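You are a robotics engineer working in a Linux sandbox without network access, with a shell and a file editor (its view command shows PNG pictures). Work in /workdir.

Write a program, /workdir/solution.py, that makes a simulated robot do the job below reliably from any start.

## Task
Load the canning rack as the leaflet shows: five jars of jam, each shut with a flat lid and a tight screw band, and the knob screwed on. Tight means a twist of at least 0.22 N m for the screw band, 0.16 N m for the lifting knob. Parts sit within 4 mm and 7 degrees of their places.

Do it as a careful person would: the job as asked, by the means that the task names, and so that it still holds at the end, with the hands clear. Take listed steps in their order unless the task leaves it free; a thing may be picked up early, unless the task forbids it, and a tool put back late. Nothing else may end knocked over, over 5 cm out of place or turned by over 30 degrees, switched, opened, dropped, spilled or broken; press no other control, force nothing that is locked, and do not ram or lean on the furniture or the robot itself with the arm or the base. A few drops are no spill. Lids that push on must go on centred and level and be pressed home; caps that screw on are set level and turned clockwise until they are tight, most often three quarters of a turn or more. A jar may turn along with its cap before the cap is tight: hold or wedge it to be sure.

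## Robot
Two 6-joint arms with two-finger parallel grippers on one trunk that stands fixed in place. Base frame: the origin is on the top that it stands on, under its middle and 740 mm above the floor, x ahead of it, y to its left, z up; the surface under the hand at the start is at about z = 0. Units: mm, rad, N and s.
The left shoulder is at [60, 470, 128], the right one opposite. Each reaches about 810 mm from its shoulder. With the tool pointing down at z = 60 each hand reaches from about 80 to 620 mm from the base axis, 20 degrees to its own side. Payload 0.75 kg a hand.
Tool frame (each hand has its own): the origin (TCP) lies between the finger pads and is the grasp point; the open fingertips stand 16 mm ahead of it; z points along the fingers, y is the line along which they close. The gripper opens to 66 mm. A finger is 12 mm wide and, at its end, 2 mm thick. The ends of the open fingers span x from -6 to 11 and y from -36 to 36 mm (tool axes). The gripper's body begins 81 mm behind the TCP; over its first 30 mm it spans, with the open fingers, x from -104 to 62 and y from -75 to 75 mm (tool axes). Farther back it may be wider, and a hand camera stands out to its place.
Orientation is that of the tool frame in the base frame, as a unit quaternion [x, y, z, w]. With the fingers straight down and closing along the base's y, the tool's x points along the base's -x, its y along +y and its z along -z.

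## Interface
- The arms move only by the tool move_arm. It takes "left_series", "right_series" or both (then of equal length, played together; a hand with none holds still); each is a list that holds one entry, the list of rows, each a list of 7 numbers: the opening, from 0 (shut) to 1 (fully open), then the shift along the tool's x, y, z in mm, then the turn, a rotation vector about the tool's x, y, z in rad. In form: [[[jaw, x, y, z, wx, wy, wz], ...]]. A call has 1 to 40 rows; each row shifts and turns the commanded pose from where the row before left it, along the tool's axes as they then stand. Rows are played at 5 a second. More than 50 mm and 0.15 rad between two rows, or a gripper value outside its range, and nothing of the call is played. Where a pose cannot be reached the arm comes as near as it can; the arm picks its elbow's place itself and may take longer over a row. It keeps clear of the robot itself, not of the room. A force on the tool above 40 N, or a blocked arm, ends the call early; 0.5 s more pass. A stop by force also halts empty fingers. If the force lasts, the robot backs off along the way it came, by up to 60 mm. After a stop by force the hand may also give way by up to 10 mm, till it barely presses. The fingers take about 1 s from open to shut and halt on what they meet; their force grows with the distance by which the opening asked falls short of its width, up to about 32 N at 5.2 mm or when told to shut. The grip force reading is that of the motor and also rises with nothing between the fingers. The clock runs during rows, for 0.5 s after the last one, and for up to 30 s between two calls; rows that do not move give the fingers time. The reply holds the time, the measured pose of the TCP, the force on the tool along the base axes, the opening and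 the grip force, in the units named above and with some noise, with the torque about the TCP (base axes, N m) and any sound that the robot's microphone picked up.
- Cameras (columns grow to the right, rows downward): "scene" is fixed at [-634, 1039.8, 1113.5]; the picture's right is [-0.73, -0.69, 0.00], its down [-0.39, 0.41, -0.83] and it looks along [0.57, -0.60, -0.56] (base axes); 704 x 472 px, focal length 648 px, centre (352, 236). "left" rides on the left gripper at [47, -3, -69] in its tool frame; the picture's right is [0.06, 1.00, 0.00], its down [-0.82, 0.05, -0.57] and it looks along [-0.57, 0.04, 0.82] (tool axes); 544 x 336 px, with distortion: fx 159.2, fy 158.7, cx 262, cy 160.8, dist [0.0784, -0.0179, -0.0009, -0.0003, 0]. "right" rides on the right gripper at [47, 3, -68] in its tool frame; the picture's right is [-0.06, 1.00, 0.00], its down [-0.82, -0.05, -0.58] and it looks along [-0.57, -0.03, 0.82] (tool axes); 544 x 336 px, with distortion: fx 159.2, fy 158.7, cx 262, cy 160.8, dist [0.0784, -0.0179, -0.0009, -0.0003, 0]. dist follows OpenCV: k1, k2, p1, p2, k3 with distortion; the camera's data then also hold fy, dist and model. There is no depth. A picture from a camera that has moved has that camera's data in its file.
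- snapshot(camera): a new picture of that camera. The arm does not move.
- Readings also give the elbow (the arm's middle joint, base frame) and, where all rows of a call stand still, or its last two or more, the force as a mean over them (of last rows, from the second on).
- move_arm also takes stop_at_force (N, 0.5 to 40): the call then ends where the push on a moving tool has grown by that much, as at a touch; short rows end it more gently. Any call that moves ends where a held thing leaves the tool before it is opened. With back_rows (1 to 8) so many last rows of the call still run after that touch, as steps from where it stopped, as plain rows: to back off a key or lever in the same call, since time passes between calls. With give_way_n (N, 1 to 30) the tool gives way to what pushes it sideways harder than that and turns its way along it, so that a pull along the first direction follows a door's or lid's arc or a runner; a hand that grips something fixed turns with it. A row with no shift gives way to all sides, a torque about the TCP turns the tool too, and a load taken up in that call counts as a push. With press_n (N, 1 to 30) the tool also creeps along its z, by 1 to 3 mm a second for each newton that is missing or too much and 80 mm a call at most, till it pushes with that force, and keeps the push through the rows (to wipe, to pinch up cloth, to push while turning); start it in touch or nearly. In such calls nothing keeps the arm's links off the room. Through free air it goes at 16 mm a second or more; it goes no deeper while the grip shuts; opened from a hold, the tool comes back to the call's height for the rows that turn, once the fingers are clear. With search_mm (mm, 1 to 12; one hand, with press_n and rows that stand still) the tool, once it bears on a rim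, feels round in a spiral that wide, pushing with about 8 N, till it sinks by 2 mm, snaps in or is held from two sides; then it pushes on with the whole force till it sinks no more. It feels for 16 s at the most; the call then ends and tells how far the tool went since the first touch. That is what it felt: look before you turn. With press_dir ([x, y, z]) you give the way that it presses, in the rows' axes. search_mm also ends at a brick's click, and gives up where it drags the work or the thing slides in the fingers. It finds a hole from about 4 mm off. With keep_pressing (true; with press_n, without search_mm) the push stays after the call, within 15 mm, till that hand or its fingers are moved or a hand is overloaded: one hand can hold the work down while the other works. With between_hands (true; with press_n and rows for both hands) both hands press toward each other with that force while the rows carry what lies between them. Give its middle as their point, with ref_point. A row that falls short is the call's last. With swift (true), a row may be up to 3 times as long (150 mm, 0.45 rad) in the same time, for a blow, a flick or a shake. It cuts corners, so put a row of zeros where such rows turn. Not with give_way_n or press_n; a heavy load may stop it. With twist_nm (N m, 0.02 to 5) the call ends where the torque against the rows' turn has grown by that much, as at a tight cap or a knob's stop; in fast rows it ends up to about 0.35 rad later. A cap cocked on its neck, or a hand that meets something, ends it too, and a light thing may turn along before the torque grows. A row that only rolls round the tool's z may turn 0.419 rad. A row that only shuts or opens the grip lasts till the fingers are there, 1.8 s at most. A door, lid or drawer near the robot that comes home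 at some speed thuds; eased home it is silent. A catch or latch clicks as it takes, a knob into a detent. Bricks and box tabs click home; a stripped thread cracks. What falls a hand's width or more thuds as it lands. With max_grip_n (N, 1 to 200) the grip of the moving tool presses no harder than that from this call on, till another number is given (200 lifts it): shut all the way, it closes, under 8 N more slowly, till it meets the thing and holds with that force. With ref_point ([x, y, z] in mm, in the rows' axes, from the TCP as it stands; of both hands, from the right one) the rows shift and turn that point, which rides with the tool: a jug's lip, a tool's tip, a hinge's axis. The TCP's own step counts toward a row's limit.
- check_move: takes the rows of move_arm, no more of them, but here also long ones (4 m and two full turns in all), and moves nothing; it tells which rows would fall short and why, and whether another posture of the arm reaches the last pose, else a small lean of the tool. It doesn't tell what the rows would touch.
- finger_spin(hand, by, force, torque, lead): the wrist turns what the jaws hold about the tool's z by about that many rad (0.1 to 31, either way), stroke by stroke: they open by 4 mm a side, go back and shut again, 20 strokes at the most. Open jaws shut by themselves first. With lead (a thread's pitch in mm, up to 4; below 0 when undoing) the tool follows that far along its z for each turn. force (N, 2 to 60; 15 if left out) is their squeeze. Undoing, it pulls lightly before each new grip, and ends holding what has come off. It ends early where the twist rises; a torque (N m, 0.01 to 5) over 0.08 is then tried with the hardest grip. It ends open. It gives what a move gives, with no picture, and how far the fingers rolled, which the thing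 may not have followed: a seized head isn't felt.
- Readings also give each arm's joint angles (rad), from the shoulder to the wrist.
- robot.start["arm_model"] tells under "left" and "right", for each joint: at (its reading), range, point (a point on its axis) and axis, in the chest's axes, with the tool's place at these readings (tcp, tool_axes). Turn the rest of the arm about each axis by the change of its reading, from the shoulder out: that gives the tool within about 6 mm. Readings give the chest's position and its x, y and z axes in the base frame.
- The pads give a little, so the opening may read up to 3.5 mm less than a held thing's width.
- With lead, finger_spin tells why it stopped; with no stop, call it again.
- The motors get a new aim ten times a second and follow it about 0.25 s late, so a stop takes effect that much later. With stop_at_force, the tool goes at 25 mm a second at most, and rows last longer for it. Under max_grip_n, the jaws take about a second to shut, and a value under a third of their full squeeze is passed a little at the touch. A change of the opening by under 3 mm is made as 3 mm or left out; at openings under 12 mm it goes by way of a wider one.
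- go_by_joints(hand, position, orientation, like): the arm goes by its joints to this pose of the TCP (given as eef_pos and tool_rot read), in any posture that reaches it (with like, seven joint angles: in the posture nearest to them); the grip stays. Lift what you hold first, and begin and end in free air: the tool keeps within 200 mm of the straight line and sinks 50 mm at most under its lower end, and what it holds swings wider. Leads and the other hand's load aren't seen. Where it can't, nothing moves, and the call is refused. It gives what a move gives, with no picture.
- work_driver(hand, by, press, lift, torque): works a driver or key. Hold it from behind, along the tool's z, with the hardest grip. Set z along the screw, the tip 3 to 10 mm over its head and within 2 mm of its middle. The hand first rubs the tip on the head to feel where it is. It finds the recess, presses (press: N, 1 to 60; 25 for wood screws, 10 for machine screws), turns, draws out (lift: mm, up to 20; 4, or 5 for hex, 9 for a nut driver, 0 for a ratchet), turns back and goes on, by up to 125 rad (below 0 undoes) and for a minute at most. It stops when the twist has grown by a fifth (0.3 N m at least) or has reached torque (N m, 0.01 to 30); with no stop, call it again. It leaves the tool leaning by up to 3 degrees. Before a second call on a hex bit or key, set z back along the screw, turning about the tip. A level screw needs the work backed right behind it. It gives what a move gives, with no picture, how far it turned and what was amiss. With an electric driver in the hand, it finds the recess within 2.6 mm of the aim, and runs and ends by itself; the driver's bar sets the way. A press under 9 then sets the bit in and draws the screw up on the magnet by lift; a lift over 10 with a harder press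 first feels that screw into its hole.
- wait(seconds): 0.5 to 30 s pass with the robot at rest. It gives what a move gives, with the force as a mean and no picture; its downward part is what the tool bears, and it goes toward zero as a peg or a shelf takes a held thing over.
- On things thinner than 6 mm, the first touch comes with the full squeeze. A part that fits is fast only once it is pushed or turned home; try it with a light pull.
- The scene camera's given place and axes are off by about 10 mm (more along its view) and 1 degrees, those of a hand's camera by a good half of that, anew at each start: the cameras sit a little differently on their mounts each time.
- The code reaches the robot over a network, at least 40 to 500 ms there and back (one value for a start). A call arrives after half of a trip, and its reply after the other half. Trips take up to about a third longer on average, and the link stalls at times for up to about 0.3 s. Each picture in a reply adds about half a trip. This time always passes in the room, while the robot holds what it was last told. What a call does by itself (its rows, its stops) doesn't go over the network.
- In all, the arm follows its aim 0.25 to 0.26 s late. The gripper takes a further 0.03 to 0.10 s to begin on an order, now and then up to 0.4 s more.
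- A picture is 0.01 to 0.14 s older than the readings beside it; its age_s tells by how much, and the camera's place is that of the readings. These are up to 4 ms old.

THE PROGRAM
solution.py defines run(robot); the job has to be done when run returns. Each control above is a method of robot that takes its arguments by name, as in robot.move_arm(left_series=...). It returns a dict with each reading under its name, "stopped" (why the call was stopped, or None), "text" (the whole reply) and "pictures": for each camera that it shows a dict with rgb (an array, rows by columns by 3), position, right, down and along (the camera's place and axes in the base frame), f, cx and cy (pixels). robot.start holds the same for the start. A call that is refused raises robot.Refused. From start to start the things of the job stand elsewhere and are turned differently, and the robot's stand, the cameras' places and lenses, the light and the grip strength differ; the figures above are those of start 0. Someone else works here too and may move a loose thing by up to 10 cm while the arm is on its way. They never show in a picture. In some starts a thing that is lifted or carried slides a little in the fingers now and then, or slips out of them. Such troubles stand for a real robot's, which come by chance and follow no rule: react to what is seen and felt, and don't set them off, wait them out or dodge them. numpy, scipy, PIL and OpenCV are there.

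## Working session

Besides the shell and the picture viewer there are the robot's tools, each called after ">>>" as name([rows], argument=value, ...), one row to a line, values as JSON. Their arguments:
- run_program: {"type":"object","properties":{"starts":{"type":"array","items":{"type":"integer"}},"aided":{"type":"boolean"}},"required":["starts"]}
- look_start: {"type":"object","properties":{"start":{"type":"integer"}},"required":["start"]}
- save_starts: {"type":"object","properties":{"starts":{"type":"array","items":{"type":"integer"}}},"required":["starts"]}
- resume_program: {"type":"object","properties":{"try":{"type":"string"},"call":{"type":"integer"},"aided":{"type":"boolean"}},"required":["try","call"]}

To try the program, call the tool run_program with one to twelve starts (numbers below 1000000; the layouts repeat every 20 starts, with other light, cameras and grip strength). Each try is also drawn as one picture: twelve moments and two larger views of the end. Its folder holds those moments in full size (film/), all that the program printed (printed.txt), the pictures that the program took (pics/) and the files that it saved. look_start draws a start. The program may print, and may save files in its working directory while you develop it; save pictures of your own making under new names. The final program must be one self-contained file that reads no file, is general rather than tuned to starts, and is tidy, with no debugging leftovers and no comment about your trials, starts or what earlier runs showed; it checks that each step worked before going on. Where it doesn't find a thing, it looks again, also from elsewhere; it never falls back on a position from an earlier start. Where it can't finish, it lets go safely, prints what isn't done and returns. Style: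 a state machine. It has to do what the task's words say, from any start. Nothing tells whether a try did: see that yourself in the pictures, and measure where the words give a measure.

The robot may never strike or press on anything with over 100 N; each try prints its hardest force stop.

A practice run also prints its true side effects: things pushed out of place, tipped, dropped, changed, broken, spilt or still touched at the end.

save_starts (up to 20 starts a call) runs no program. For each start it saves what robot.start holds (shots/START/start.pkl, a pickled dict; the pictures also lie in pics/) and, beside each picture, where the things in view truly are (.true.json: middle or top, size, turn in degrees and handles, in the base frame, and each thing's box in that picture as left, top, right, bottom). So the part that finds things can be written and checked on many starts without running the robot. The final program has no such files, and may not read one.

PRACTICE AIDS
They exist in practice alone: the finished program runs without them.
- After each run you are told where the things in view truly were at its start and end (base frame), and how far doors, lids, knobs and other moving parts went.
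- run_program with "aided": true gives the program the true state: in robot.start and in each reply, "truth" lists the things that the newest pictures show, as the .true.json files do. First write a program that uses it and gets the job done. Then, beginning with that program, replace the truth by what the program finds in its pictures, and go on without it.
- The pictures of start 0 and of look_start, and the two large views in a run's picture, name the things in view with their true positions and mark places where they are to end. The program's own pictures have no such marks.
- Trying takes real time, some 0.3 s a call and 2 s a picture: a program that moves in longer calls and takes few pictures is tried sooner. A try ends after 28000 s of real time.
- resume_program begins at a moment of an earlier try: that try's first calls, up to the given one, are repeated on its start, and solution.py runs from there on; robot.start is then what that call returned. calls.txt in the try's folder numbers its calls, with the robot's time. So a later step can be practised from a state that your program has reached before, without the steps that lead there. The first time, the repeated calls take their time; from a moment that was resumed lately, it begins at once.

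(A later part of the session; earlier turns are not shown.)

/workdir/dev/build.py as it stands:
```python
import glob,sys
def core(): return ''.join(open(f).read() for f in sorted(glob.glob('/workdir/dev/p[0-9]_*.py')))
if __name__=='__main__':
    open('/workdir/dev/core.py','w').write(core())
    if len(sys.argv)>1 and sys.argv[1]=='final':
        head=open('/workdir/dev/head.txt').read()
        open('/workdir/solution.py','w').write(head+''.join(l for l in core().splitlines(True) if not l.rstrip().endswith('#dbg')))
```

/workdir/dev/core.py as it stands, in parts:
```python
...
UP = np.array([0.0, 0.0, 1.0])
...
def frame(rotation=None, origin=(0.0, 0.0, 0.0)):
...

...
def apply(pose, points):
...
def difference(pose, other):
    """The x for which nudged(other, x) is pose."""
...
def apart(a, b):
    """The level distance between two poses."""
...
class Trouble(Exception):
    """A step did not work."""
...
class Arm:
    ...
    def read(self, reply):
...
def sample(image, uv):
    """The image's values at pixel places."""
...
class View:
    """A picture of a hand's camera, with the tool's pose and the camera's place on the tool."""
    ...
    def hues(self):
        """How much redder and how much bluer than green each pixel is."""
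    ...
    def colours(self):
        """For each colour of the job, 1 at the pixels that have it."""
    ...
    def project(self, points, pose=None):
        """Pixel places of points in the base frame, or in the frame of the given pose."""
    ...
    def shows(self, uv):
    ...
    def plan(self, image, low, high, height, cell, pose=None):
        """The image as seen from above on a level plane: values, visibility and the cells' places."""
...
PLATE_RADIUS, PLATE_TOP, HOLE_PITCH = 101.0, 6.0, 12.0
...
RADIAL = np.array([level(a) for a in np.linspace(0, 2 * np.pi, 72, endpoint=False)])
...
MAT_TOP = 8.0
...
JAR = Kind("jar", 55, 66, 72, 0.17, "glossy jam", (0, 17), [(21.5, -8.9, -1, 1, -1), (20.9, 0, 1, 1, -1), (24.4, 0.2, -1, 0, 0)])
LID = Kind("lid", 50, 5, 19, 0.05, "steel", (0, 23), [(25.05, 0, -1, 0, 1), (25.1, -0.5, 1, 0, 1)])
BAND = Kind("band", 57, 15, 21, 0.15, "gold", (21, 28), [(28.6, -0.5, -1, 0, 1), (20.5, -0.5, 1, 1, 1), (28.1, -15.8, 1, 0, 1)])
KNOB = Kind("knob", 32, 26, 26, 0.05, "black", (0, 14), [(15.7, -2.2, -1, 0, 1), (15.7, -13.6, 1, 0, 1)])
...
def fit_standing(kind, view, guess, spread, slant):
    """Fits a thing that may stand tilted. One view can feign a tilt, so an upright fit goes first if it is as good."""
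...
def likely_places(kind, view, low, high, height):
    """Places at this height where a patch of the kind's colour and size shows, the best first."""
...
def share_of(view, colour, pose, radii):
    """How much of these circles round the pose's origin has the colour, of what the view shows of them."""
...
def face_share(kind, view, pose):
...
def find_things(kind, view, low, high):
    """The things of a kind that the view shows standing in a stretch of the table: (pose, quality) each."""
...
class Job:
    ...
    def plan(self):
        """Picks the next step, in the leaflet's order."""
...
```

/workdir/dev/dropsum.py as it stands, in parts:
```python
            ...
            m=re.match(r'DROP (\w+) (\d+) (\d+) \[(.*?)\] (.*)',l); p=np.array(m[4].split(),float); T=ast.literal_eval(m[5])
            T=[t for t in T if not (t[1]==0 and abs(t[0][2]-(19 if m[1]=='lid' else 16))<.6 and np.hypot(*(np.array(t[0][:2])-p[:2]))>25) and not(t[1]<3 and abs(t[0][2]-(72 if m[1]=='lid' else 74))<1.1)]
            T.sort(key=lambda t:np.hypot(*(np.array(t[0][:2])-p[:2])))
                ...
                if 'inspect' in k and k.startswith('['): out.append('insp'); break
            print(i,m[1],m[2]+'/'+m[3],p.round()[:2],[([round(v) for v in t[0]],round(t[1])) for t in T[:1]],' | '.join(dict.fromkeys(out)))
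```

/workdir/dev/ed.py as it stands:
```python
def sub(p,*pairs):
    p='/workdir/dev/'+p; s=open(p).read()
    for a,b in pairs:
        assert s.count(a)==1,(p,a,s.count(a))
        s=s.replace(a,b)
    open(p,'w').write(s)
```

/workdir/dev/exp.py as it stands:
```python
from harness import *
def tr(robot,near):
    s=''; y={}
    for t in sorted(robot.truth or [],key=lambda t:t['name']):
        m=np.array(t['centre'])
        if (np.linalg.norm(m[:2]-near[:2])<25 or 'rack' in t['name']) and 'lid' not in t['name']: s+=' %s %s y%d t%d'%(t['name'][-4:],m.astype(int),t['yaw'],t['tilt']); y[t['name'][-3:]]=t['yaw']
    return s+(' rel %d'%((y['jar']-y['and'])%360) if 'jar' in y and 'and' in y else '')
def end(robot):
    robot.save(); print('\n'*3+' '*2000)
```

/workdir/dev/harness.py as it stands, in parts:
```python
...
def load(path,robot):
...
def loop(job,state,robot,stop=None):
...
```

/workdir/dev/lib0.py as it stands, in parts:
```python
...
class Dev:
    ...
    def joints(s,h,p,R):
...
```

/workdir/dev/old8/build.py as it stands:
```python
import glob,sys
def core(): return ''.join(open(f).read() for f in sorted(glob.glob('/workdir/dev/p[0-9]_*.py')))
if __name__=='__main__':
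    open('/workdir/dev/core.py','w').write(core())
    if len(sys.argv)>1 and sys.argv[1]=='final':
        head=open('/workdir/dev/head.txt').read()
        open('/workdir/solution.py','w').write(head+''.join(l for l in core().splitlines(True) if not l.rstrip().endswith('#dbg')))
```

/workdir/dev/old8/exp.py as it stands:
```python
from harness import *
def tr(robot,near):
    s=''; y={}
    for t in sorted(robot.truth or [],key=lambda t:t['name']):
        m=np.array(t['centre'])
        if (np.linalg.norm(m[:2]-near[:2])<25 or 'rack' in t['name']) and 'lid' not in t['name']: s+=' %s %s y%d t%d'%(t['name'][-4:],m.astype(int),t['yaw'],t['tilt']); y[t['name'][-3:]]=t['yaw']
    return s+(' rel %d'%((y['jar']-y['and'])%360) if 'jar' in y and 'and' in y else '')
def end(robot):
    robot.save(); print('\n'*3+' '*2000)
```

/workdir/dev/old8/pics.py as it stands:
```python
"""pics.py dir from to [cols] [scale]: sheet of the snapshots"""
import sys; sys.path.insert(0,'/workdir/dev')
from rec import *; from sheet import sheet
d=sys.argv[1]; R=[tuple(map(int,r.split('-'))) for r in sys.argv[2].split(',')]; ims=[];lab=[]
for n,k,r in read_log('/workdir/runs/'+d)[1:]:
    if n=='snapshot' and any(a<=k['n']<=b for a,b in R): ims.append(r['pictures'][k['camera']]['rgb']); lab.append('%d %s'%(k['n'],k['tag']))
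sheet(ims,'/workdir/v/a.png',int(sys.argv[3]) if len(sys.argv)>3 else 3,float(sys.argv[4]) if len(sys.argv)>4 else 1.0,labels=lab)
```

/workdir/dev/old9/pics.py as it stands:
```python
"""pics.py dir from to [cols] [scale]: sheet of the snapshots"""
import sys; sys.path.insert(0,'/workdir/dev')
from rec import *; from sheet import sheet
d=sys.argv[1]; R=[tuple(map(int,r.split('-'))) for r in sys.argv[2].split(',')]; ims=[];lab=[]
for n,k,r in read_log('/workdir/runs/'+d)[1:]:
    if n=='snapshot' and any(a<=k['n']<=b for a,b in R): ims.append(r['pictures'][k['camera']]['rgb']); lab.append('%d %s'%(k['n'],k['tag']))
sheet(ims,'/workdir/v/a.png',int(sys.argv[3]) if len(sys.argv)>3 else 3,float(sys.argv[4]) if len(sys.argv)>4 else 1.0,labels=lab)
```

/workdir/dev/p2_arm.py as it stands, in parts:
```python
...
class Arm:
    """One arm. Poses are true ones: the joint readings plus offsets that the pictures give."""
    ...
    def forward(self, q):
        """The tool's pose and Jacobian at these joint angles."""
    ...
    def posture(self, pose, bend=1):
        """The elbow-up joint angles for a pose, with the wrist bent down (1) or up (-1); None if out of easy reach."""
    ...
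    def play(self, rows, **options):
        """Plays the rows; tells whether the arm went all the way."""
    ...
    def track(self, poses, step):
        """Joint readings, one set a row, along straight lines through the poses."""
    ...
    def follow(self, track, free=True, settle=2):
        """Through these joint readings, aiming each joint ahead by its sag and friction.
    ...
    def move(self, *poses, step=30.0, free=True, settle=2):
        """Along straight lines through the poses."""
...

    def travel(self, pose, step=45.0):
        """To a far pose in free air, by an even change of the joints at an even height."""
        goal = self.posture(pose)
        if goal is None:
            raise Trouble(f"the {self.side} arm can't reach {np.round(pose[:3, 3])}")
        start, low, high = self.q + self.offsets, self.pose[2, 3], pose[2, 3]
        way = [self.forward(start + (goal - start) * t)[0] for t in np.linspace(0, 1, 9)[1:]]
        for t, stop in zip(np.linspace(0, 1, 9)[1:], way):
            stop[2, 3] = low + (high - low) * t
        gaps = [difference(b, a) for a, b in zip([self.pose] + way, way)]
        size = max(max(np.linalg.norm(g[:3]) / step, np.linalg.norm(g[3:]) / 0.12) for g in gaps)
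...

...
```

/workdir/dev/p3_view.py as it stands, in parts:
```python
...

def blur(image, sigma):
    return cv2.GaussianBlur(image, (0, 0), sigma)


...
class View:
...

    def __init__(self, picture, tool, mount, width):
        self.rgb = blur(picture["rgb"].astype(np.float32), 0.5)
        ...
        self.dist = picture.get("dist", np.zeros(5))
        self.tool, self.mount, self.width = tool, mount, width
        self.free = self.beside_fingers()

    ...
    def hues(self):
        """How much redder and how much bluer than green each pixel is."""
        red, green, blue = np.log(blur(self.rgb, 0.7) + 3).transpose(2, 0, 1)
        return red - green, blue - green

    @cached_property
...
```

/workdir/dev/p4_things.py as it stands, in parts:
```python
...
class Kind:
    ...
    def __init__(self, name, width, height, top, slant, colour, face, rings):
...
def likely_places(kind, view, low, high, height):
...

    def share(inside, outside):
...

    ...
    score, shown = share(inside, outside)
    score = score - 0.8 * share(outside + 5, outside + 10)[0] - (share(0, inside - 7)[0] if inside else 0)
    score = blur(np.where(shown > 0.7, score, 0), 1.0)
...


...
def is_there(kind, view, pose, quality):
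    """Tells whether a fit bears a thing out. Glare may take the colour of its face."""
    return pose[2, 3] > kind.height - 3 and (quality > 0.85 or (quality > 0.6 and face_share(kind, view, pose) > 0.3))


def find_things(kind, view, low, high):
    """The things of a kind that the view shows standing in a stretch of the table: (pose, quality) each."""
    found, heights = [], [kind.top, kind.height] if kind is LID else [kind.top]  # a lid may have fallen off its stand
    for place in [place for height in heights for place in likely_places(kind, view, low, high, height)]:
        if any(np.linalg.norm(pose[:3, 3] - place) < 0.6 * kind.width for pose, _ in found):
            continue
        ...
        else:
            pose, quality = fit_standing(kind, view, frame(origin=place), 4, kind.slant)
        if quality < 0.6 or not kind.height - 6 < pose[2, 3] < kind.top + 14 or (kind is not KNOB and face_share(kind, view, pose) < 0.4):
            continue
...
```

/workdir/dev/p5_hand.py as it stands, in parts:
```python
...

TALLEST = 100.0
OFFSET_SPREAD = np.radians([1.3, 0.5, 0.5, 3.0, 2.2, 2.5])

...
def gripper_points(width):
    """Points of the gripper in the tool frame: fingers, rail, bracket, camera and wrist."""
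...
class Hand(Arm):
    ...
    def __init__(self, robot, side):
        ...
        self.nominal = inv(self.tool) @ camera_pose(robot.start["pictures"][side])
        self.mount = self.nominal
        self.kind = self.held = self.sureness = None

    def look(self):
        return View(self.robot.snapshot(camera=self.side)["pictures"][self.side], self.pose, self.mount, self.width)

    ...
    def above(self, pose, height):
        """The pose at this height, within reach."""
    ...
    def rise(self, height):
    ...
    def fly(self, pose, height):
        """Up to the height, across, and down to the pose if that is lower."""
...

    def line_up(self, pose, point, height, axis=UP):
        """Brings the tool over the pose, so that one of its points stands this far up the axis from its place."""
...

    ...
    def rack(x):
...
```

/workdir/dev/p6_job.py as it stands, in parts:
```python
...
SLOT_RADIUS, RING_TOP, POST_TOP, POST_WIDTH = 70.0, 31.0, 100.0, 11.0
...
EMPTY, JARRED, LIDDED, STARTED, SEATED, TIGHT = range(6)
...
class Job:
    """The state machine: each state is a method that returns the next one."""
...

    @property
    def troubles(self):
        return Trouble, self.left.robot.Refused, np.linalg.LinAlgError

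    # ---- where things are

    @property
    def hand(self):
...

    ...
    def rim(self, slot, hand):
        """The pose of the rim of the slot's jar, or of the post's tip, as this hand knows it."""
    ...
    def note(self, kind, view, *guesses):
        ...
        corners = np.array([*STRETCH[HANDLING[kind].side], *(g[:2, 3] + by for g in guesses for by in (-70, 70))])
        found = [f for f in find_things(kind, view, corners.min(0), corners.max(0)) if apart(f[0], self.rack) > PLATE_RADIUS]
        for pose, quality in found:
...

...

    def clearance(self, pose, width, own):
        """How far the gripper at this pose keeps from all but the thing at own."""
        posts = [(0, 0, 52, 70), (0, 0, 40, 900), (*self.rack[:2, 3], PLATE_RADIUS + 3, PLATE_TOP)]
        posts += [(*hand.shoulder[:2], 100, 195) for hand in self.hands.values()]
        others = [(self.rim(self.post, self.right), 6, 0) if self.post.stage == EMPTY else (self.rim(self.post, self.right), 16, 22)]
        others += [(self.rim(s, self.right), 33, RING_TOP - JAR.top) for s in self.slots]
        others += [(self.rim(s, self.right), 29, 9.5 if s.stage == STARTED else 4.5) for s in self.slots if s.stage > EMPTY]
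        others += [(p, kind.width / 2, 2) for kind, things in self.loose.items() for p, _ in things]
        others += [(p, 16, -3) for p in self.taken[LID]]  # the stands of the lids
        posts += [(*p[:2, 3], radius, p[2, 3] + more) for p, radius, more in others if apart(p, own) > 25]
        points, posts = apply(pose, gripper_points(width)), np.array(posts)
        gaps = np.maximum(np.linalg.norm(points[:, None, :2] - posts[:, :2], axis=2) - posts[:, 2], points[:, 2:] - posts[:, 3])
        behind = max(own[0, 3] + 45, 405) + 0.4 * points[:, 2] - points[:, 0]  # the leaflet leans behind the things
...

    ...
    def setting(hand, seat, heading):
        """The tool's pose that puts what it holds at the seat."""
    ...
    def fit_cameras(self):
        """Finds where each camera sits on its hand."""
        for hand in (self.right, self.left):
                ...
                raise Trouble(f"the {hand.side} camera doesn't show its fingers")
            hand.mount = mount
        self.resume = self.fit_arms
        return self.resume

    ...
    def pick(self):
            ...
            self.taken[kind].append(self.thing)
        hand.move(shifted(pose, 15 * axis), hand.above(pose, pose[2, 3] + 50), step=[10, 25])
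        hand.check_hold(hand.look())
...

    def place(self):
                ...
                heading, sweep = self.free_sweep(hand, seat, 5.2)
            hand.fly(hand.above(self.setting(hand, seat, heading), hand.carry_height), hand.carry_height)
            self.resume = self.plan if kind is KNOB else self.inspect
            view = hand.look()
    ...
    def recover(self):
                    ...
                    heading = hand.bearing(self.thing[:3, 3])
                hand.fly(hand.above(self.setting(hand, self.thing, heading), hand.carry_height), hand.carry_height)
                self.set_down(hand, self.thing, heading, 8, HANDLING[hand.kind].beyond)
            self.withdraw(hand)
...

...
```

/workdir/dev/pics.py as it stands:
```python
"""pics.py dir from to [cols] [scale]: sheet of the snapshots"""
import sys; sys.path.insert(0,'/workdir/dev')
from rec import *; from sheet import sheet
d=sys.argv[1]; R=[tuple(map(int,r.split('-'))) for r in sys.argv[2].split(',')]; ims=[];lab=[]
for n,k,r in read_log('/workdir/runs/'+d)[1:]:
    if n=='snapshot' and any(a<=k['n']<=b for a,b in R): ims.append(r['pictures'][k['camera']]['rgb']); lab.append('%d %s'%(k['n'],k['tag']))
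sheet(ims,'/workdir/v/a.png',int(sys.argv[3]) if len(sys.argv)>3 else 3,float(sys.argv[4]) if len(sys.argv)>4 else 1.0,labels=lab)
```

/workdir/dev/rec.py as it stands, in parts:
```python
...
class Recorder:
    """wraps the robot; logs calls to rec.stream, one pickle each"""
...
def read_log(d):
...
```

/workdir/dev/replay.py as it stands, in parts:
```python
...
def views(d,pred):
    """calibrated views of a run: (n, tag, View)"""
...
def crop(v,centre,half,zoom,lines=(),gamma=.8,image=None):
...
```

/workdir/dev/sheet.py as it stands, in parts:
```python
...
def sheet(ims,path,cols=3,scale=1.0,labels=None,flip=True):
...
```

```bash
cd /workdir && cat > /tmp/a.py <<'E'
import sys; sys.path.insert(0,'/workdir/dev')
from rec import *
for d,a,b,s in (('148',68,71,'right'),('158',142,145,'right'),('151',131,133,'right'),('151',147,149,'right')):
  print(d)
  for n,k,r in read_log('/workdir/runs/026_start'+d)[1:]:
    if a<=k['n']<=b and 'time' in r and n!='snapshot':
        x=k.get(s+'_series')
        print(k['n'],k['tag'],len(x[0]) if x else '',k.get('max_grip_n',''),'t%.1f'%r['time'],r[s+'_eef_pos'],r[s+'_width'],r[s+'_finger_force'],(r['stopped'] or '')[:20])
E
python3 /tmp/a.py; python3 dev/pics.py 026_start148 72-78 3 0.9
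```

```text
148
68 pick 6  t105.6 [259.1, -252.2, 110.6] 54.2 33.0 
70 place 3  t107.2 [258.2, -252.5, 172.9] 54.2 32.7 
71 place 10  t109.4 [274.8, -49.7, 173.8] 0.0 25.6 stopped in row 6 (ri
158
142 pick 6  t234.5 [338.6, -358.3, 107.5] 54.0 26.0 
144 place 3  t236.3 [338.2, -358.7, 167.3] 54.0 26.5 
145 place 15  t239.2 [241.7, -131.8, 168.9] 0.0 19.8 stopped in row 9 (ri
151
131 pick 4  t185.9 [417.3, -236.7, 59.9] 65.8 0.2 
132 pick 3 200 t187.2 [417.4, -236.8, 59.7] 53.6 32.5 
133 pick 6  t189.5 [418.4, -237.7, 110.9] 0.0 25.4 stopped in row 6 (ri
151
147 pick 3  t206.2 [412.4, -251.3, 62.4] 65.9 0.0 
148 pick 3 200 t207.5 [411.7, -251.3, 61.6] 53.8 32.9 
149 pick 6  t209.9 [410.6, -251.9, 109.3] 0.0 23.8 stopped in row 6 (ri
```

```bash
cd /workdir; cat > /tmp/a.py <<'E'
import sys; sys.path.insert(0,'/workdir/dev')
from replay import *
ims=[];lab=[]
for d,a,b,T in (('026_start140',443,452,[(510,205),(461,402)]),('026_start159',491,498,[(451,234)])):
    job,V=views(d,lambda k:a<=k['n']<=b)
    for v in V[:4]:
        print(v.n,[p[:2].round() for p in likely_places(BAND,v,(70,20),(640,580),21)],[(p[:3,3].round(),round(q,2)) for p,q in find_things(BAND,v,(70,20),(640,580))])
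        for t in T:
            pose,q=fit_standing(BAND,v,frame(origin=[*t,20]),4,BAND.slant); print('   ',t,pose[:3,3].round(),pose[:3,2],'q %.2f face %.2f table %.2f'%(q,face_share(BAND,v,pose),share_of(v,'table',frame(origin=pose[:3,3]),28.5+np.array([10,18]))))
    for v in (V[1:4] if '140' in d else V[:3]): ims.append(v.raw); lab.append(d[-3:]+' %d'%v.n)
sheet(ims,'/workdir/v/a.png',3,0.9,labels=lab)
E
python3 /tmp/a.py | sed 's/array//g'
```

```text
443 [] []
    (510, 205) [510. 205.  20.] [0. 0. 1.] q 0.00 face 0.00 table 0.00
    (461, 402) [461. 402.  20.] [0. 0. 1.] q 0.00 face 0.00 table 0.00
445 [] []
    (510, 205) [507. 204.  21.] [ 0.28 -0.    0.96] q 0.85 face 1.00 table 0.91
    (461, 402) [461. 402.  20.] [0. 0. 1.] q 0.00 face 0.00 table 0.89
447 [([616., 368.])] []
    (510, 205) [510. 207.  17.] [0.19 0.02 0.98] q 0.90 face 1.00 table 0.97
    (461, 402) [461. 404.  18.] [-0.22  0.26  0.94] q 0.69 face 1.00 table 0.85
449 [] []
    (510, 205) [510. 205.  20.] [0. 0. 1.] q 0.00 face 1.00 table 0.97
    (461, 402) [457. 405.  19.] [-0.04  0.21  0.98] q 0.87 face 1.00 table 0.98
491 [] []
    (451, 234) [451. 234.  20.] [0. 0. 1.] q 0.00 face 0.00 table 0.00
493 [] []
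    (451, 234) [459. 228.  22.] [0.38 0.01 0.92] q 0.88 face 0.99 table 0.97
495 [([458., 228.])] [(([462., 229.,  20.]), 0.94)]
    (451, 234) [462. 229.  20.] [0.23 0.04 0.97] q 0.94 face 0.99 table 0.98
497 [] []
    (451, 234) [462. 228.  22.] [0.28 0.03 0.96] q 0.85 face 1.00 table 1.00
```

View /workdir/v/a.png

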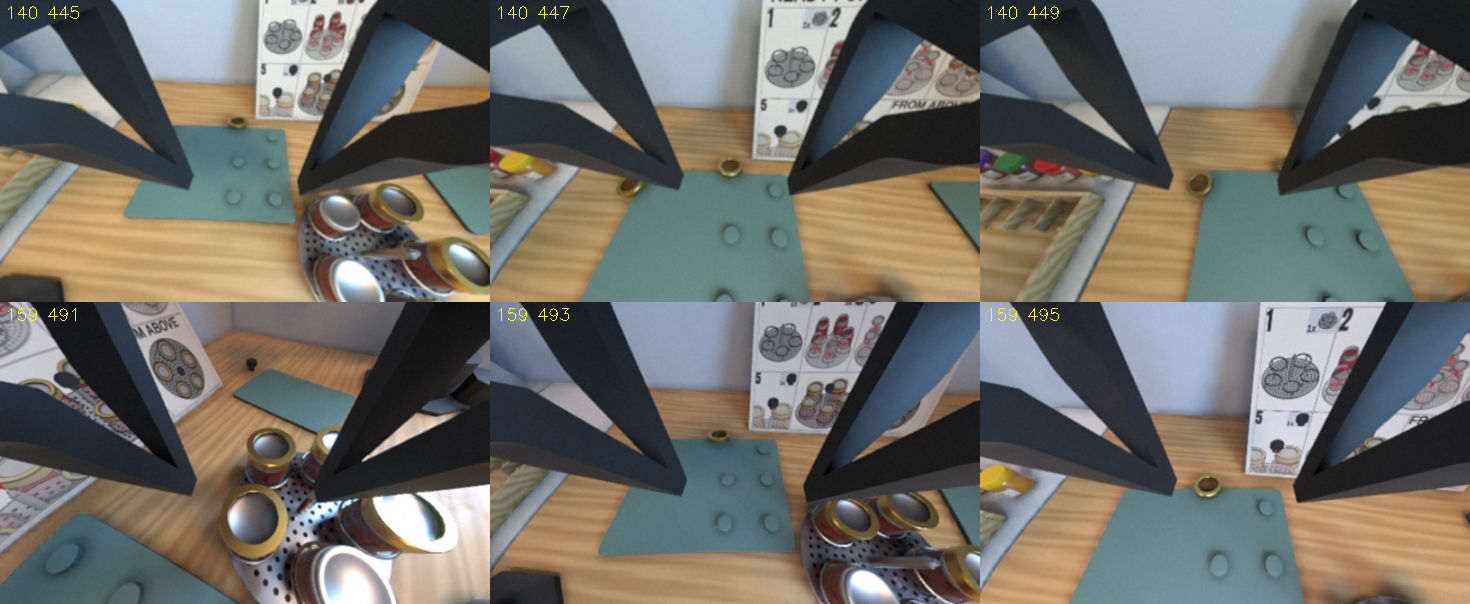

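```bash
cd /workdir && cat > dev/hues.py <<'E'
import sys; sys.path.insert(0,'/workdir/dev')
from replay import *
import pickle
out={}
for d in sorted(glob.glob('/workdir/runs/02[246]_*')):
    d=d.split('/')[-1]
    job,V=views(d,lambda k:k['tag'] in('find','pick') and k['camera']=='left')
    W=[];G=[];T=[];Lm=[]
    for v in V:
        red,blue=v.hues; f=np.dstack([red,blue,np.log(v.grey+3)])
        c,seen,pts=v.plan(f,(330,-30),(400,50),0,4.0); W.append(c[seen])
    for v in V[:4]:
        red,blue=v.hues; f=np.dstack([red,blue,np.log(v.grey+3)]); T.append(f[(v.colours['table']>.9)&(v.colours['wood']<.1)&(v.free>0)][::20])
    for v in V[:3]:
        red,blue=v.hues; f=np.dstack([red,blue,np.log(v.grey+3)])
        for p in job.taken[BAND]:
            if np.linalg.norm(v.eye-p[:3,3])<300:
                uv=v.project(RADIAL*24.5,p); G.append(sample(f,uv)[v.shows(uv)])
    if not G: continue
    W,G,T=[np.vstack(x) for x in(W,G,T)]; out[d]=(W,G,T)
    m=lambda X:np.median(X,0)
    s=lambda X:np.percentile(X[:,0]+X[:,1],[10,50,90])
    print(d[-3:],'wood',m(W),s(W),'gold',m(G),s(G),'teal',m(T)[:2])
pickle.dump(out,open('/tmp/hues.pkl','wb'))
E
python3 dev/hues.py
```

```text
100 wood [ 0.2  -0.28  5.02] [-0.1  -0.08  0.02] gold [ 0.01 -0.33  4.67] [-0.35 -0.32 -0.27] teal [-0.32  0.08]
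107 wood [ 0.23 -0.33  5.07] [-0.13 -0.11 -0.08] gold [ 0.03 -0.38  4.78] [-0.37 -0.36 -0.32] teal [-0.29  0.03]
numpy/_core/fromnumeric.py:3860: RuntimeWarning: Mean of empty slice.
  return _methods._mean(a, axis=axis, dtype=dtype,
numpy/_core/_methods.py:136: RuntimeWarning: invalid value encountered in divide
  ret = um.true_divide(
Traceback (most recent call last):
  File "/workdir/dev/hues.py", line 23, in <module>
    print(d[-3:],'wood',m(W),s(W),'gold',m(G),s(G),'teal',m(T)[:2])
                                              ~^^^
  File "/workdir/dev/hues.py", line 22, in <lambda>
    s=lambda X:np.percentile(X[:,0]+X[:,1],[10,50,90])
               ~~~~~~~~~~~~~^^^^^^^^^^^^^^^^^^^^^^^^^^
IndexError: index -1 is out of bounds for axis 0 with size 0
```

```bash
cd /workdir && sed -i 's/    if not G: continue/    if not G or not sum(map(len,G)): continue/; s/for v in V\[:3\]:/for v in V[:6]:/' dev/hues.py && python3 dev/hues.py 2>&1 | sed 's/  */ /g' | cut -c1-130
```

```text
100 wood [ 0.2 -0.28 5.02] [-0.1 -0.08 0.02] gold [ 0.01 -0.34 4.58] [-0.35 -0.33 -0.28] teal [-0.32 0.08]
107 wood [ 0.23 -0.33 5.07] [-0.13 -0.11 -0.08] gold [ 0.03 -0.38 4.83] [-0.37 -0.36 -0.33] teal [-0.29 0.03]
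111 wood [ 0.21 -0.29 4.85] [-0.1 -0.08 -0.06] gold [-0.01 -0.34 4.59] [-0.37 -0.35 -0.31] teal [-0.33 0.08]
112 wood [ 0.26 -0.35 4.76] [-0.11 -0.08 -0.05] gold [ 0.05 -0.39 4.51] [-0.38 -0.34 -0.29] teal [-0.27 0.03]
114 wood [ 0.25 -0.37 4.78] [-0.13 -0.12 -0.1 ] gold [ 0.16 -0.54 4.48] [-0.39 -0.36 -0.34] teal [-0.32 0.03]
119 wood [ 0.21 -0.33 4.83] [-0.13 -0.12 -0.08] gold [ 0.11 -0.36 4.55] [-0.34 -0.29 -0.14] teal [-0.36 0.07]
121 wood [ 0.26 -0.39 4.9 ] [-0.14 -0.12 -0.09] gold [ 0.09 -0.48 4.66] [-0.41 -0.39 -0.36] teal [-0.25 -0.01]
123 wood [ 0.15 -0.27 4.78] [-0.14 -0.12 -0.06] gold [-0.01 -0.37 4.58] [-0.39 -0.38 -0.34] teal [-0.36 0.07]
124 wood [ 0.26 -0.34 4.94] [-0.09 -0.08 -0.06] gold [ 0.1 -0.41 4.71] [-0.33 -0.32 -0.3 ] teal [-0.24 0.03]
125 wood [ 0.22 -0.29 4.91] [-0.09 -0.07 -0.01] gold [ 0.05 -0.36 4.46] [-0.36 -0.33 -0.17] teal [-0.3 0.05]
126 wood [ 0.23 -0.3 4.75] [-0.09 -0.07 -0. ] gold [ 0.04 -0.39 4.5 ] [-0.39 -0.35 -0.31] teal [-0.3 0.05]
128 wood [ 0.28 -0.33 4.63] [-0.08 -0.05 0. ] gold [ 0.12 -0.39 4.34] [-0.36 -0.27 -0.12] teal [-0.25 0.01]
129 wood [ 0.22 -0.28 4.82] [-0.08 -0.06 0.02] gold [ 0.01 -0.33 4.62] [-0.36 -0.33 -0.27] teal [-0.31 0.07]
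130 wood [ 0.21 -0.27 4.72] [-0.07 -0.05 0.02] gold [ 0.07 -0.26 4.34] [-0.32 -0.2 -0.08] teal [-0.33 0.09]
133 wood [ 0.19 -0.23 4.85] [-0.07 -0.04 0.02] gold [-0.36 0.11 4.51] [-0.33 -0.27 -0.25] teal [-0.35 0.11]
136 wood [ 0.26 -0.34 4.68] [-0.1 -0.08 -0.05] gold [ 0.06 -0.39 4.39] [-0.37 -0.34 -0.29] teal [-0.28 0.04]
140 wood [ 0.21 -0.37 4.99] [-0.18 -0.16 -0.13] gold [-0.3 -0.03 4.52] [-0.42 -0.35 -0.33] teal [-0.32 -0. ]
147 wood [ 0.21 -0.28 4.81] [-0.08 -0.07 -0.04] gold [-0.01 -0.32 4.55] [-0.35 -0.33 -0.3 ] teal [-0.32 0.09]
150 wood [ 0.2 -0.31 5. ] [-0.13 -0.11 -0.02] gold [ 0.12 -0.32 4.61] [-0.33 -0.21 -0.09] teal [-0.34 0.05]
152 wood [ 0.27 -0.34 4.82] [-0.09 -0.07 -0.03] gold [ 0.04 -0.36 4.56] [-0.35 -0.32 -0.27] teal [-0.3 0.06]
153 wood [ 0.19 -0.27 4.77] [-0.1 -0.07 0.01] gold [ 0.01 -0.37 4.39] [-0.39 -0.36 -0.32] teal [-0.36 0.08]
154 wood [ 0.24 -0.32 4.75] [-0.09 -0.07 -0.05] gold [ 0.15 -0.48 4.43] [-0.36 -0.33 -0.3 ] teal [-0.34 0.08]
157 wood [ 0.21 -0.33 4.87] [-0.15 -0.13 -0.05] gold [ 0.04 -0.38 4.59] [-0.39 -0.36 -0.3 ] teal [-0.33 0.05]
159 wood [ 0.24 -0.3 4.88] [-0.08 -0.06 -0.01] gold [ 0.14 -0.44 4.35] [-0.34 -0.3 -0.23] teal [-0.34 0.09]
162 wood [ 0.15 -0.23 5.02] [-0.1 -0.08 0.01] gold [-0.03 -0.32 4.77] [-0.37 -0.34 -0.32] teal [-0.37 0.12]
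```

```bash
cd /workdir && cat > dev/findtest.py <<'E'
"""detection rate on the outlook views of recorded runs; cached in /tmp/findviews.pkl"""
import sys,os,pickle; sys.path.insert(0,'/workdir/dev')
from replay import *
C='/workdir/dev/findviews.pkl'
if not os.path.exists(C):
    D=[]
    for d in sorted(glob.glob('/workdir/runs/02[246]_*')):
        d=d.split('/')[-1]; cks=sorted(int(f.split('/')[-1][:-4]) for f in glob.glob('/workdir/runs/'+d+'/ck/*.pkl'))
        last,_=load('/workdir/runs/%s/ck/%03d.pkl'%(d,cks[-1]),None); log=read_log('/workdir/runs/'+d); first={}; cnt=Counter()
        extra={BAND:[frame(origin=[510,207,18]),frame(origin=[459,405,19])]} if d.endswith('140') else {}
        for name,k,r in log[1:]:
            if name=='snapshot':
                h=last.hands[k['camera']]; pic=r['pictures'][h.side]; first.setdefault(h.side,(pic,h.pose,h.mount,h.width))
                if k['tag']=='find' and cnt[h.side]<(12 if h.side=='left' else 6):
                    j,_=load('/workdir/runs/%s/ck/%03d.pkl'%(d,max(c for c in cks if c<k['n'])),None); cnt[h.side]+=1
                    T={kd.name:[p for p in last.taken[kd][len(j.taken[kd]):]]+extra.get(kd,[]) for kd in((LID,BAND) if h.side=='left' else (JAR,))}
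                    D.append((d[-3:],k['n'],h.side,(pic,h.pose,h.mount,h.width),first[h.side],T,j.rack))
            elif 'time' in r:
                for h in last.hands.values(): h.read(r)
    pickle.dump(D,open(C,'wb'))
D=pickle.load(open(C,'rb'))
def mk(x):
    if hasattr(View,'wood_cast'): return View(*x[3],View(*x[4]).wood_cast())
    return View(*x[3])
def one(x):
    v=mk(x); out=[]
    for name,ts in x[5].items():
        kind=KINDS[name]; F=[f for f in find_things(kind,v,*STRETCH[x[2]]) if apart(f[0],x[6])>PLATE_RADIUS]
        for t in ts:
            uv=v.project(RADIAL*kind.width/2,t)
            if v.shows(uv).mean()>.9 and apart(t,v.pose)<1.5*(v.eye[2]-kind.top): out.append((name,x[0],x[1],any(apart(p,t)<15 for p,_ in F),t[:2,3].round().tolist()))
        out+=[(name,x[0],x[1],None,p[:3,3].round().tolist()) for p,_ in F if all(apart(p,t)>15 for t in ts)]
    return out
if __name__=='__main__':
    from multiprocessing import Pool
    R=sum(Pool(2).map(one,D),[])
    for name in('jar','lid','band'):
        r=[x for x in R if x[0]==name]; miss=[x for x in r if x[3] is False]
        print(name,'hit',sum(x[3] is True for x in r),'miss',len(miss),'other',sum(x[3] is None for x in r),'misses by run',dict(Counter(x[1] for x in miss).most_common(10)))
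    pickle.dump(R,open('/tmp/R.pkl','wb'))
E
time python3 dev/findtest.py
```

```text
jar hit 214 miss 2 other 2 misses by run {'151': 1, '157': 1}
lid hit 393 miss 7 other 5 misses by run {'124': 2, '107': 1, '112': 1, '114': 1, '125': 1, '147': 1}
band hit 338 miss 49 other 32 misses by run {'140': 10, '128': 8, '119': 5, '100': 4, '136': 4, '159': 4, '150': 3, '121': 2, '123': 2, '133': 2}
real	1m58.311s
user	3m40.931s
sys	0m1.672s
```

```bash
cd /workdir/dev && cat > /tmp/e.py <<'E'
import sys; sys.path.insert(0,'/workdir/dev')
from ed import sub
sub('p3_view.py',
('''    def __init__(self, picture, tool, mount, width):''','''    def __init__(self, picture, tool, mount, width, cast=(0.0, 0.0)):'''),
('''        self.tool, self.mount, self.width = tool, mount, width
''','''        self.tool, self.mount, self.width, self.cast = tool, mount, width, cast
'''),
('''        """How much redder and how much bluer than green each pixel is."""''','''        """How much redder and how much bluer than green each pixel is, less the camera's cast."""'''),
('''        return red - green, blue - green
''','''        return red - green - self.cast[0], blue - green - self.cast[1]

    def wood_cast(self):
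        """The camera's cast, from the hues of the wooden top."""
        wood = np.dstack(self.hues)[self.colours["wood"] * self.free > 0.9]
        return self.cast + np.median(wood, 0) - WOOD_HUES if len(wood) > 2000 else self.cast
'''),
('''

def blur(image, sigma):''','''WOOD_HUES = np.array([0.23, -0.31])


def blur(image, sigma):'''))
sub('p5_hand.py',
('''        self.mount = self.nominal
''','''        self.mount, self.cast = self.nominal, np.zeros(2)
'''),
('''self.pose, self.mount, self.width)''','''self.pose, self.mount, self.width, self.cast)'''))
sub('p6_job.py',
('''        """Finds where each camera sits on its hand."""''','''        """Finds where each camera sits on its hand, and its colour cast."""'''),
('''            hand.mount = mount
''','''            hand.mount, hand.cast = mount, views[0].wood_cast()
'''))
sub('p4_things.py',
('''def find_things(kind, view, low, high):
    """The things of a kind that the view shows standing in a stretch of the table: (pose, quality) each."""''',
'''def find_things(kind, view, low, high, *guesses):
    """The things of a kind that the view shows at the guesses or in a stretch of the table: (pose, quality) each."""'''),
('''    for place in [place for height in heights for place in likely_places(kind, view, low, high, height)]:
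''','''    places = [place for height in heights for place in likely_places(kind, view, low, high, height)]
    for place in places + [guess[:3, 3] for guess in guesses]:
'''),
('''pose[2, 3] > kind.height - 3 and''','''pose[2, 3] > kind.height - 7 and'''),
('''not kind.height - 6 < pose''','''not kind.height - 8 < pose'''))
sub('p6_job.py',
('''find_things(kind, view, corners.min(0), corners.max(0)) if''','''find_things(kind, view, corners.min(0), corners.max(0), *guesses) if'''))
E
python3 /tmp/e.py && python3 build.py && cat > /tmp/a.py <<'E'
import sys; sys.path.insert(0,'/workdir/dev')
from findtest import *
H=pickle.load(open('/tmp/hues.pkl','rb')); seen=set(); E=[]
for x in D:
    if x[2]=='left' and x[0] not in seen:
        seen.add(x[0]); k=[k for k in H if k.endswith(x[0])]
        if k: c=View(*x[4]).wood_cast(); E.append([*c,*(np.median(H[k[0]][0],0)[:2]-c)])
E=np.array(E); print(E.mean(0),E.std(0),(E[:,2]+E[:,3]).std(),(E[:,2]+E[:,3]).mean())
E
python3 /tmp/a.py; cd ..; python3 dev/findtest.py
```

```text
[-0.02  0.01  0.25 -0.32] [0.04 0.04 0.01 0.02] 0.01010969517495745 -0.06975394546985626
jar hit 214 miss 2 other 2 misses by run {'151': 1, '157': 1}
lid hit 394 miss 6 other 6 misses by run {'124': 2, '112': 1, '114': 1, '125': 1, '147': 1}
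band hit 352 miss 35 other 32 misses by run {'128': 8, '140': 7, '100': 4, '119': 4, '159': 4, '133': 2, '150': 2, '124': 1, '129': 1, '130': 1}
```

```bash
cd /workdir && cat > /tmp/a.py <<'E'
import sys; sys.path.insert(0,'/workdir/dev')
from findtest import *
R=pickle.load(open('/tmp/R.pkl','rb')); ims=[];lab=[]
for r in R:
    if r[0]=='band' and r[3] is False:
        x=[x for x in D if x[0]==r[1] and x[1]==r[2]][0]; v=mk(x); v.raw=x[3][0]['rgb']; t=np.array([*r[4],21.])
        c=[p for p in likely_places(BAND,v,*STRETCH['left'],21) if np.linalg.norm(p-t)<20]
        pose,q=fit_standing(BAND,v,frame(origin=c[0] if c else t),4,BAND.slant)
        s='%s %d c%d q%.2f f%.2f'%(r[1],r[2],len(c),q,face_share(BAND,v,pose))
        ims.append(np.hstack([crop(v,t,22,2.5),crop(v,t,22,2.5,image=v.colours['gold'])])); lab.append(s)
sheet(ims,'/workdir/v/a.png',6,1.0,labels=lab)
E
python3 /tmp/a.py
```

```text
(no output)
```

View /workdir/v/a.png

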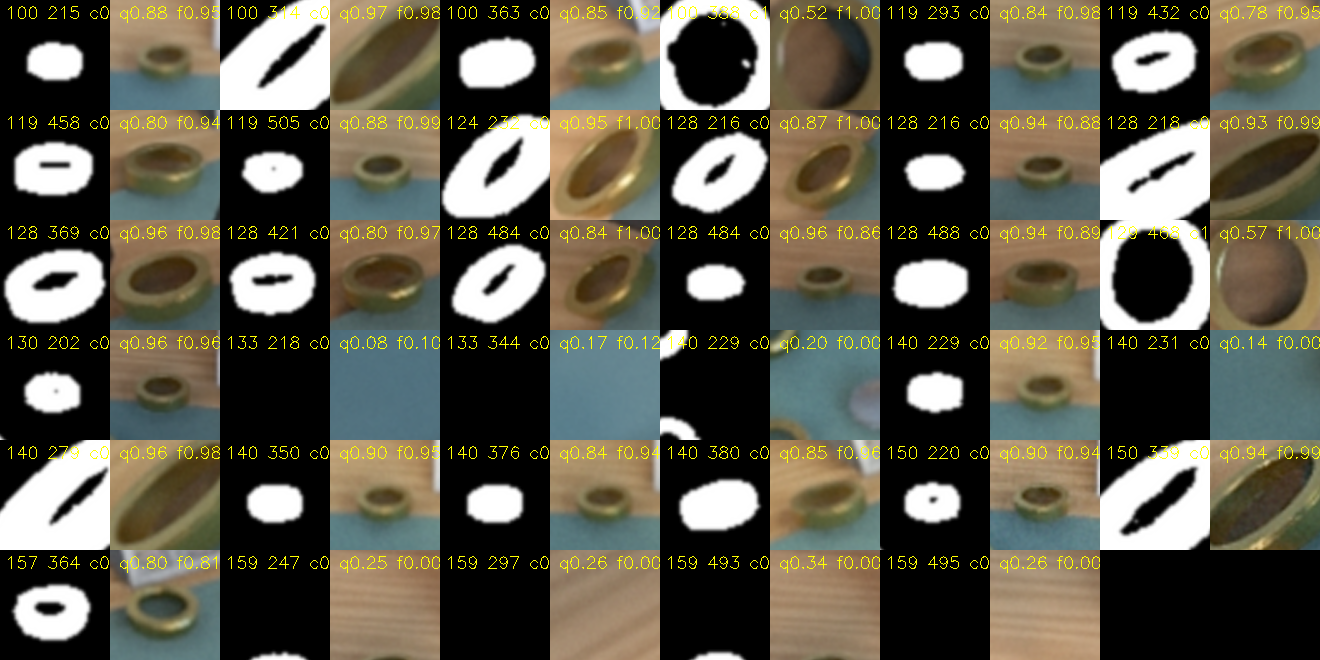

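```bash
cd /workdir/dev && cat > /tmp/e.py <<'E'
import sys; sys.path.insert(0,'/workdir/dev')
from ed import sub
sub('p4_things.py',
('''- (share(0, inside - 7)[0] if inside else 0)''','''- (0.3 * share(0, inside - 7)[0] if inside else 0)'''))
E
python3 /tmp/e.py && python3 build.py && cd .. && python3 dev/findtest.py && python3 - <<'E'
import pickle
R=pickle.load(open('/tmp/R.pkl','rb'))
print([r[1:3]+(r[4],) for r in R if r[3] is False and r[0]!='jar'])
from collections import Counter
print(Counter((r[0],r[1],round(r[4][0],-1),round(r[4][1],-1)) for r in R if r[3] is None))
E
```

```text
jar hit 214 miss 2 other 2 misses by run {'151': 1, '157': 1}
lid hit 394 miss 6 other 6 misses by run {'124': 2, '112': 1, '114': 1, '125': 1, '147': 1}
band hit 377 miss 10 other 40 misses by run {'159': 4, '133': 2, '140': 2, '100': 1, '129': 1}
[('100', 388, [457.0, 403.0]), ('112', 249, [417.0, 112.0]), ('114', 206, [375.0, 95.0]), ('124', 232, [228.0, 165.0]), ('124', 279, [228.0, 165.0]), ('125', 274, [458.0, 108.0]), ('129', 468, [235.0, 401.0]), ('133', 218, [386.0, 264.0]), ('133', 344, [386.0, 264.0]), ('140', 229, [385.0, 238.0]), ('140', 231, [385.0, 238.0]), ('147', 209, [404.0, 97.0]), ('159', 247, [553.0, 247.0]), ('159', 297, [553.0, 247.0]), ('159', 493, [553.0, 247.0]), ('159', 495, [553.0, 247.0])]
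Counter({('band', '122', 510.0, 250.0): 8, ('band', '122', 390.0, 270.0): 7, ('band', '159', 460.0, 230.0): 7, ('band', '122', 390.0, 350.0): 4, ('band', '122', 310.0, 260.0): 3, ('band', '122', 300.0, 350.0): 3, ('band', '140', 450.0, 310.0): 3, ('band', '133', 320.0, 270.0): 2, ('lid', '119', 510.0, 130.0): 1, ('lid', '119', 490.0, 80.0): 1, ('band', '122', 310.0, 270.0): 1, ('band', '122', 500.0, 250.0): 1, ('lid', '124', 490.0, 140.0): 1, ('lid', '126', 530.0, 90.0): 1, ('band', '140', 440.0, 300.0): 1, ('lid', '147', 230.0, 60.0): 1, ('jar', '151', 310.0, -320.0): 1, ('jar', '151', 250.0, -130.0): 1, ('lid', '159', 500.0, 130.0): 1})
```

```bash
cd /workdir/dev && cat > /tmp/e.py <<'E'
import sys; sys.path.insert(0,'/workdir/dev')
from ed import sub
sub('p2_arm.py',
('''    def travel(self, pose, step=45.0):
        """To a far pose in free air, by an even change of the joints at an even height."""
        goal = self.posture(pose)
        if goal is None:
            raise Trouble(f"the {self.side} arm can't reach {np.round(pose[:3, 3])}")
        start, low, high = self.q + self.offsets, self.pose[2, 3], pose[2, 3]
        way = [self.forward(start + (goal - start) * t)[0] for t in np.linspace(0, 1, 9)[1:]]
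        for t, stop in zip(np.linspace(0, 1, 9)[1:], way):
            stop[2, 3] = low + (high - low) * t
''','''    def way_to(self, pose, count):
        """So many poses on the way to a far one, by an even change of the joints."""
        start, goal = self.q + self.offsets, self.posture(pose)
        if goal is None:
            raise Trouble(f"the {self.side} arm can't reach {np.round(pose[:3, 3])}")
        return [self.forward(start + (goal - start) * t)[0] for t in np.linspace(0, 1, count + 1)[1:]]

    def travel(self, pose, step=45.0):
        """To a far pose in free air, at an even height."""
        way = self.way_to(pose, 8)
        for stop, height in zip(way, np.linspace(self.pose[2, 3], pose[2, 3], 9)[1:]):
            stop[2, 3] = height
'''))
sub('p5_hand.py',
('''TALLEST = 100.0
''',''),
('''    @property
    def carry_height(self):
        """The tool's height at which what it holds clears all that stands on the table."""
        return TALLEST + max(30.0, apply(self.held, -self.kind.height * UP)[2] + 18)

''',''),
('''    def line_up(self''','''    def carry(self, pose, obstacles, floor):
        """Takes what it holds to the pose or above it: gently, and no higher than the floor and the obstacles on the way ask.

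        An obstacle is (x, y, radius, top).
        """
        gap = difference(pose, self.pose)
        way = [self.pose, *self.way_to(pose, int(max(np.linalg.norm(gap[:3]) / 13, np.linalg.norm(gap[3:]) / 0.1)) + 1)]
        foot = np.vstack([share * self.kind.width * RADIAL[::6] for share in (0.5, 0.2)]) - self.kind.height * UP
        points, needs = np.vstack([gripper_points(self.width), apply(self.held, foot)]), []
        for stop in way:
            places = apply(stop, points)
            near = np.linalg.norm(places[:, None, :2] - obstacles[:, :2], axis=2) < obstacles[:, 2] + 10
            tops = np.maximum(np.where(near, obstacles[:, 3], 0).max(1), floor)
            needs.append(stop[2, 3] + (tops + 12 - places[:, 2]).max())
        needs[0], needs[-1] = max(needs[0], self.pose[2, 3]), max(needs[-1], pose[2, 3])
        heights = [max(need - 0.8 * apart(stop, other) for need, other in zip(needs, way)) for stop in way]
        print('    carry', np.round(heights[::3]), heights[-1] - pose[2, 3])  #dbg
        self.move(*(self.above(stop, height) for stop, height in zip(way, heights)), step=24)

    def line_up(self'''))
sub('p6_job.py',
('''    def clearance(self, pose, width, own):
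        """How far the gripper at this pose keeps from all but the thing at own."""
        posts = [(0, 0, 52, 70), (0, 0, 40, 900), (*self.rack[:2, 3], PLATE_RADIUS + 3, PLATE_TOP)]
        posts += [(*hand.shoulder[:2], 100, 195) for hand in self.hands.values()]
        others = [(self.rim(self.post, self.right), 6, 0) if self.post.stage == EMPTY else (self.rim(self.post, self.right), 16, 22)]
        others += [(self.rim(s, self.right), 33, RING_TOP - JAR.top) for s in self.slots]
        others += [(self.rim(s, self.right), 29, 9.5 if s.stage == STARTED else 4.5) for s in self.slots if s.stage > EMPTY]
        others += [(p, kind.width / 2, 2) for kind, things in self.loose.items() for p, _ in things]
        others += [(p, 16, -3) for p in self.taken[LID]]  # the stands of the lids
        posts += [(*p[:2, 3], radius, p[2, 3] + more) for p, radius, more in others if apart(p, own) > 25]
        points, posts = apply(pose, gripper_points(width)), np.array(posts)
''','''    def obstacles(self):
        """What stands on the table: (x, y, radius, top) each."""
        things = [(self.rim(self.post, self.right), 6, 0) if self.post.stage == EMPTY else (self.rim(self.post, self.right), 16, 22)]
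        things += [(self.rim(s, self.right), 33, RING_TOP - JAR.top) for s in self.slots]
        things += [(self.rim(s, self.right), 29, 9.5 if s.stage == STARTED else 4.5) for s in self.slots if s.stage > EMPTY]
        things += [(p, kind.width / 2, 2) for kind, loose in self.loose.items() for p, _ in loose]
        things += [(p, 16, -3) for p in self.taken[LID]]  # the stands of the lids
        return np.array([(*p[:2, 3], radius, p[2, 3] + more) for p, radius, more in things])

    def carry(self, hand, pose, hover):
        """Carries what the hand holds to this far above a pose. It clears any jar unless the places of all are known."""
        known = sum(quality > 0.55 for _, quality in self.loose[JAR]) + sum(s.stage > EMPTY for s in self.slots) + (hand.kind is JAR)
        floor = MAT_TOP + (KNOB.height if known >= len(self.slots) else JAR.height + 6)
        hand.carry(hand.above(pose, pose[2, 3] + hover), self.obstacles(), floor)

    def clearance(self, pose, width, own):
        """How far the gripper at this pose keeps from all but the thing at own."""
        posts = [(0, 0, 52, 70), (0, 0, 40, 900), (*self.rack[:2, 3], PLATE_RADIUS + 3, PLATE_TOP)]
        posts += [(*hand.shoulder[:2], 100, 195) for hand in self.hands.values()]
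        posts += [post for post in self.obstacles() if np.linalg.norm(post[:2] - own[:2, 3]) > 25]
        points, posts = apply(pose, gripper_points(width)), np.array(posts)
'''),
('''            hand.fly(hand.above(self.setting(hand, seat, heading), hand.carry_height), hand.carry_height)
            self.resume''','''            self.carry(hand, self.setting(hand, seat, heading), 50)
            self.resume'''),
('''                hand.fly(hand.above(self.setting(hand, self.thing, heading), hand.carry_height), hand.carry_height)
''','''                self.carry(hand, self.setting(hand, self.thing, heading), 35)
'''),
('''hand.above(pose, pose[2, 3] + 50), step=[10, 25])''','''hand.above(pose, pose[2, 3] + 38), step=[10, 20])'''))
E
python3 /tmp/e.py && python3 build.py && cd .. && cat > dev/drop.py <<'E'
"""dev only: full run in which things are let go mid-carry, to practise the recovery"""
import sys,os; sys.path.insert(0,'/workdir/dev')
from exp import *
def run(robot):
    robot=Recorder(robot); job=Job(robot)
    rng=np.random.default_rng(int(os.getcwd().split('start')[-1])); done=set(); follow=Arm.follow
    def leaky(self,track,free=True,settle=2):
        key=(job.kind and job.kind.name,id(job.slot))
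        if robot.tag=='place' and self.kind in (JAR,LID,BAND) and key not in done and len(track)>=6 and apart(self.pose,job.rack)>110:
            done.add(key); k=int(rng.integers(1,int(.8*len(track))+1)); play=Arm.play
            def p(s,rows,**o):
                Arm.play=play
                rows=[list(r) for r in rows[:-2]]; rows[-1][0]=1.0; rows+=[[1.0,0,0,0,0,0,0]]*2
                play(s,rows); play(s,[[1.0,0,0,0,0,0,0]]*2); return False
            name=self.kind.name; Arm.play=p
            try: follow(self,track[:k],free,settle)
            except Trouble: pass
            at=self.pose[:3,3]; self.rise(170); self.look(); near=[t for t in robot.truth if name in t['name'] and 'board' not in t['name']]
            print('DROP',name,k,len(track),at,[(t['centre'],t['tilt']) for t in near])
            raise Trouble('dropped')
        return follow(self,track,free,settle)
    Arm.follow=leaky
    def step(state):
        if state.__name__=='find' and job.tries[('find',sum(s.stage for s in job.slots+[job.post]))]>=3:
            print('SKIP',job.kind.name)
            if job.kind is JAR: return job.give_up
            job.slot.stage+=1; return job.plan
        return Job.step(job,state)
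    job.step=step
    import harness; harness.save=lambda *a: None
    loop(job,job.fit_cameras,robot,stop=lambda j,s:s.__name__ in('run_down',)); print(' '*2600+'.')
E
cp dev/drop.py solution.py; sed -i "s/(19 if m\[1\]=='lid' else 16)/dict(lid=19,band=16,jar=41)[m[1]]/; s/(72 if m\[1\]=='lid' else 74)/dict(lid=72,band=74,jar=-9)[m[1]]/; s/p.round()\[:2\]/p.round()/" dev/dropsum.py
```

```text
(no output)
```

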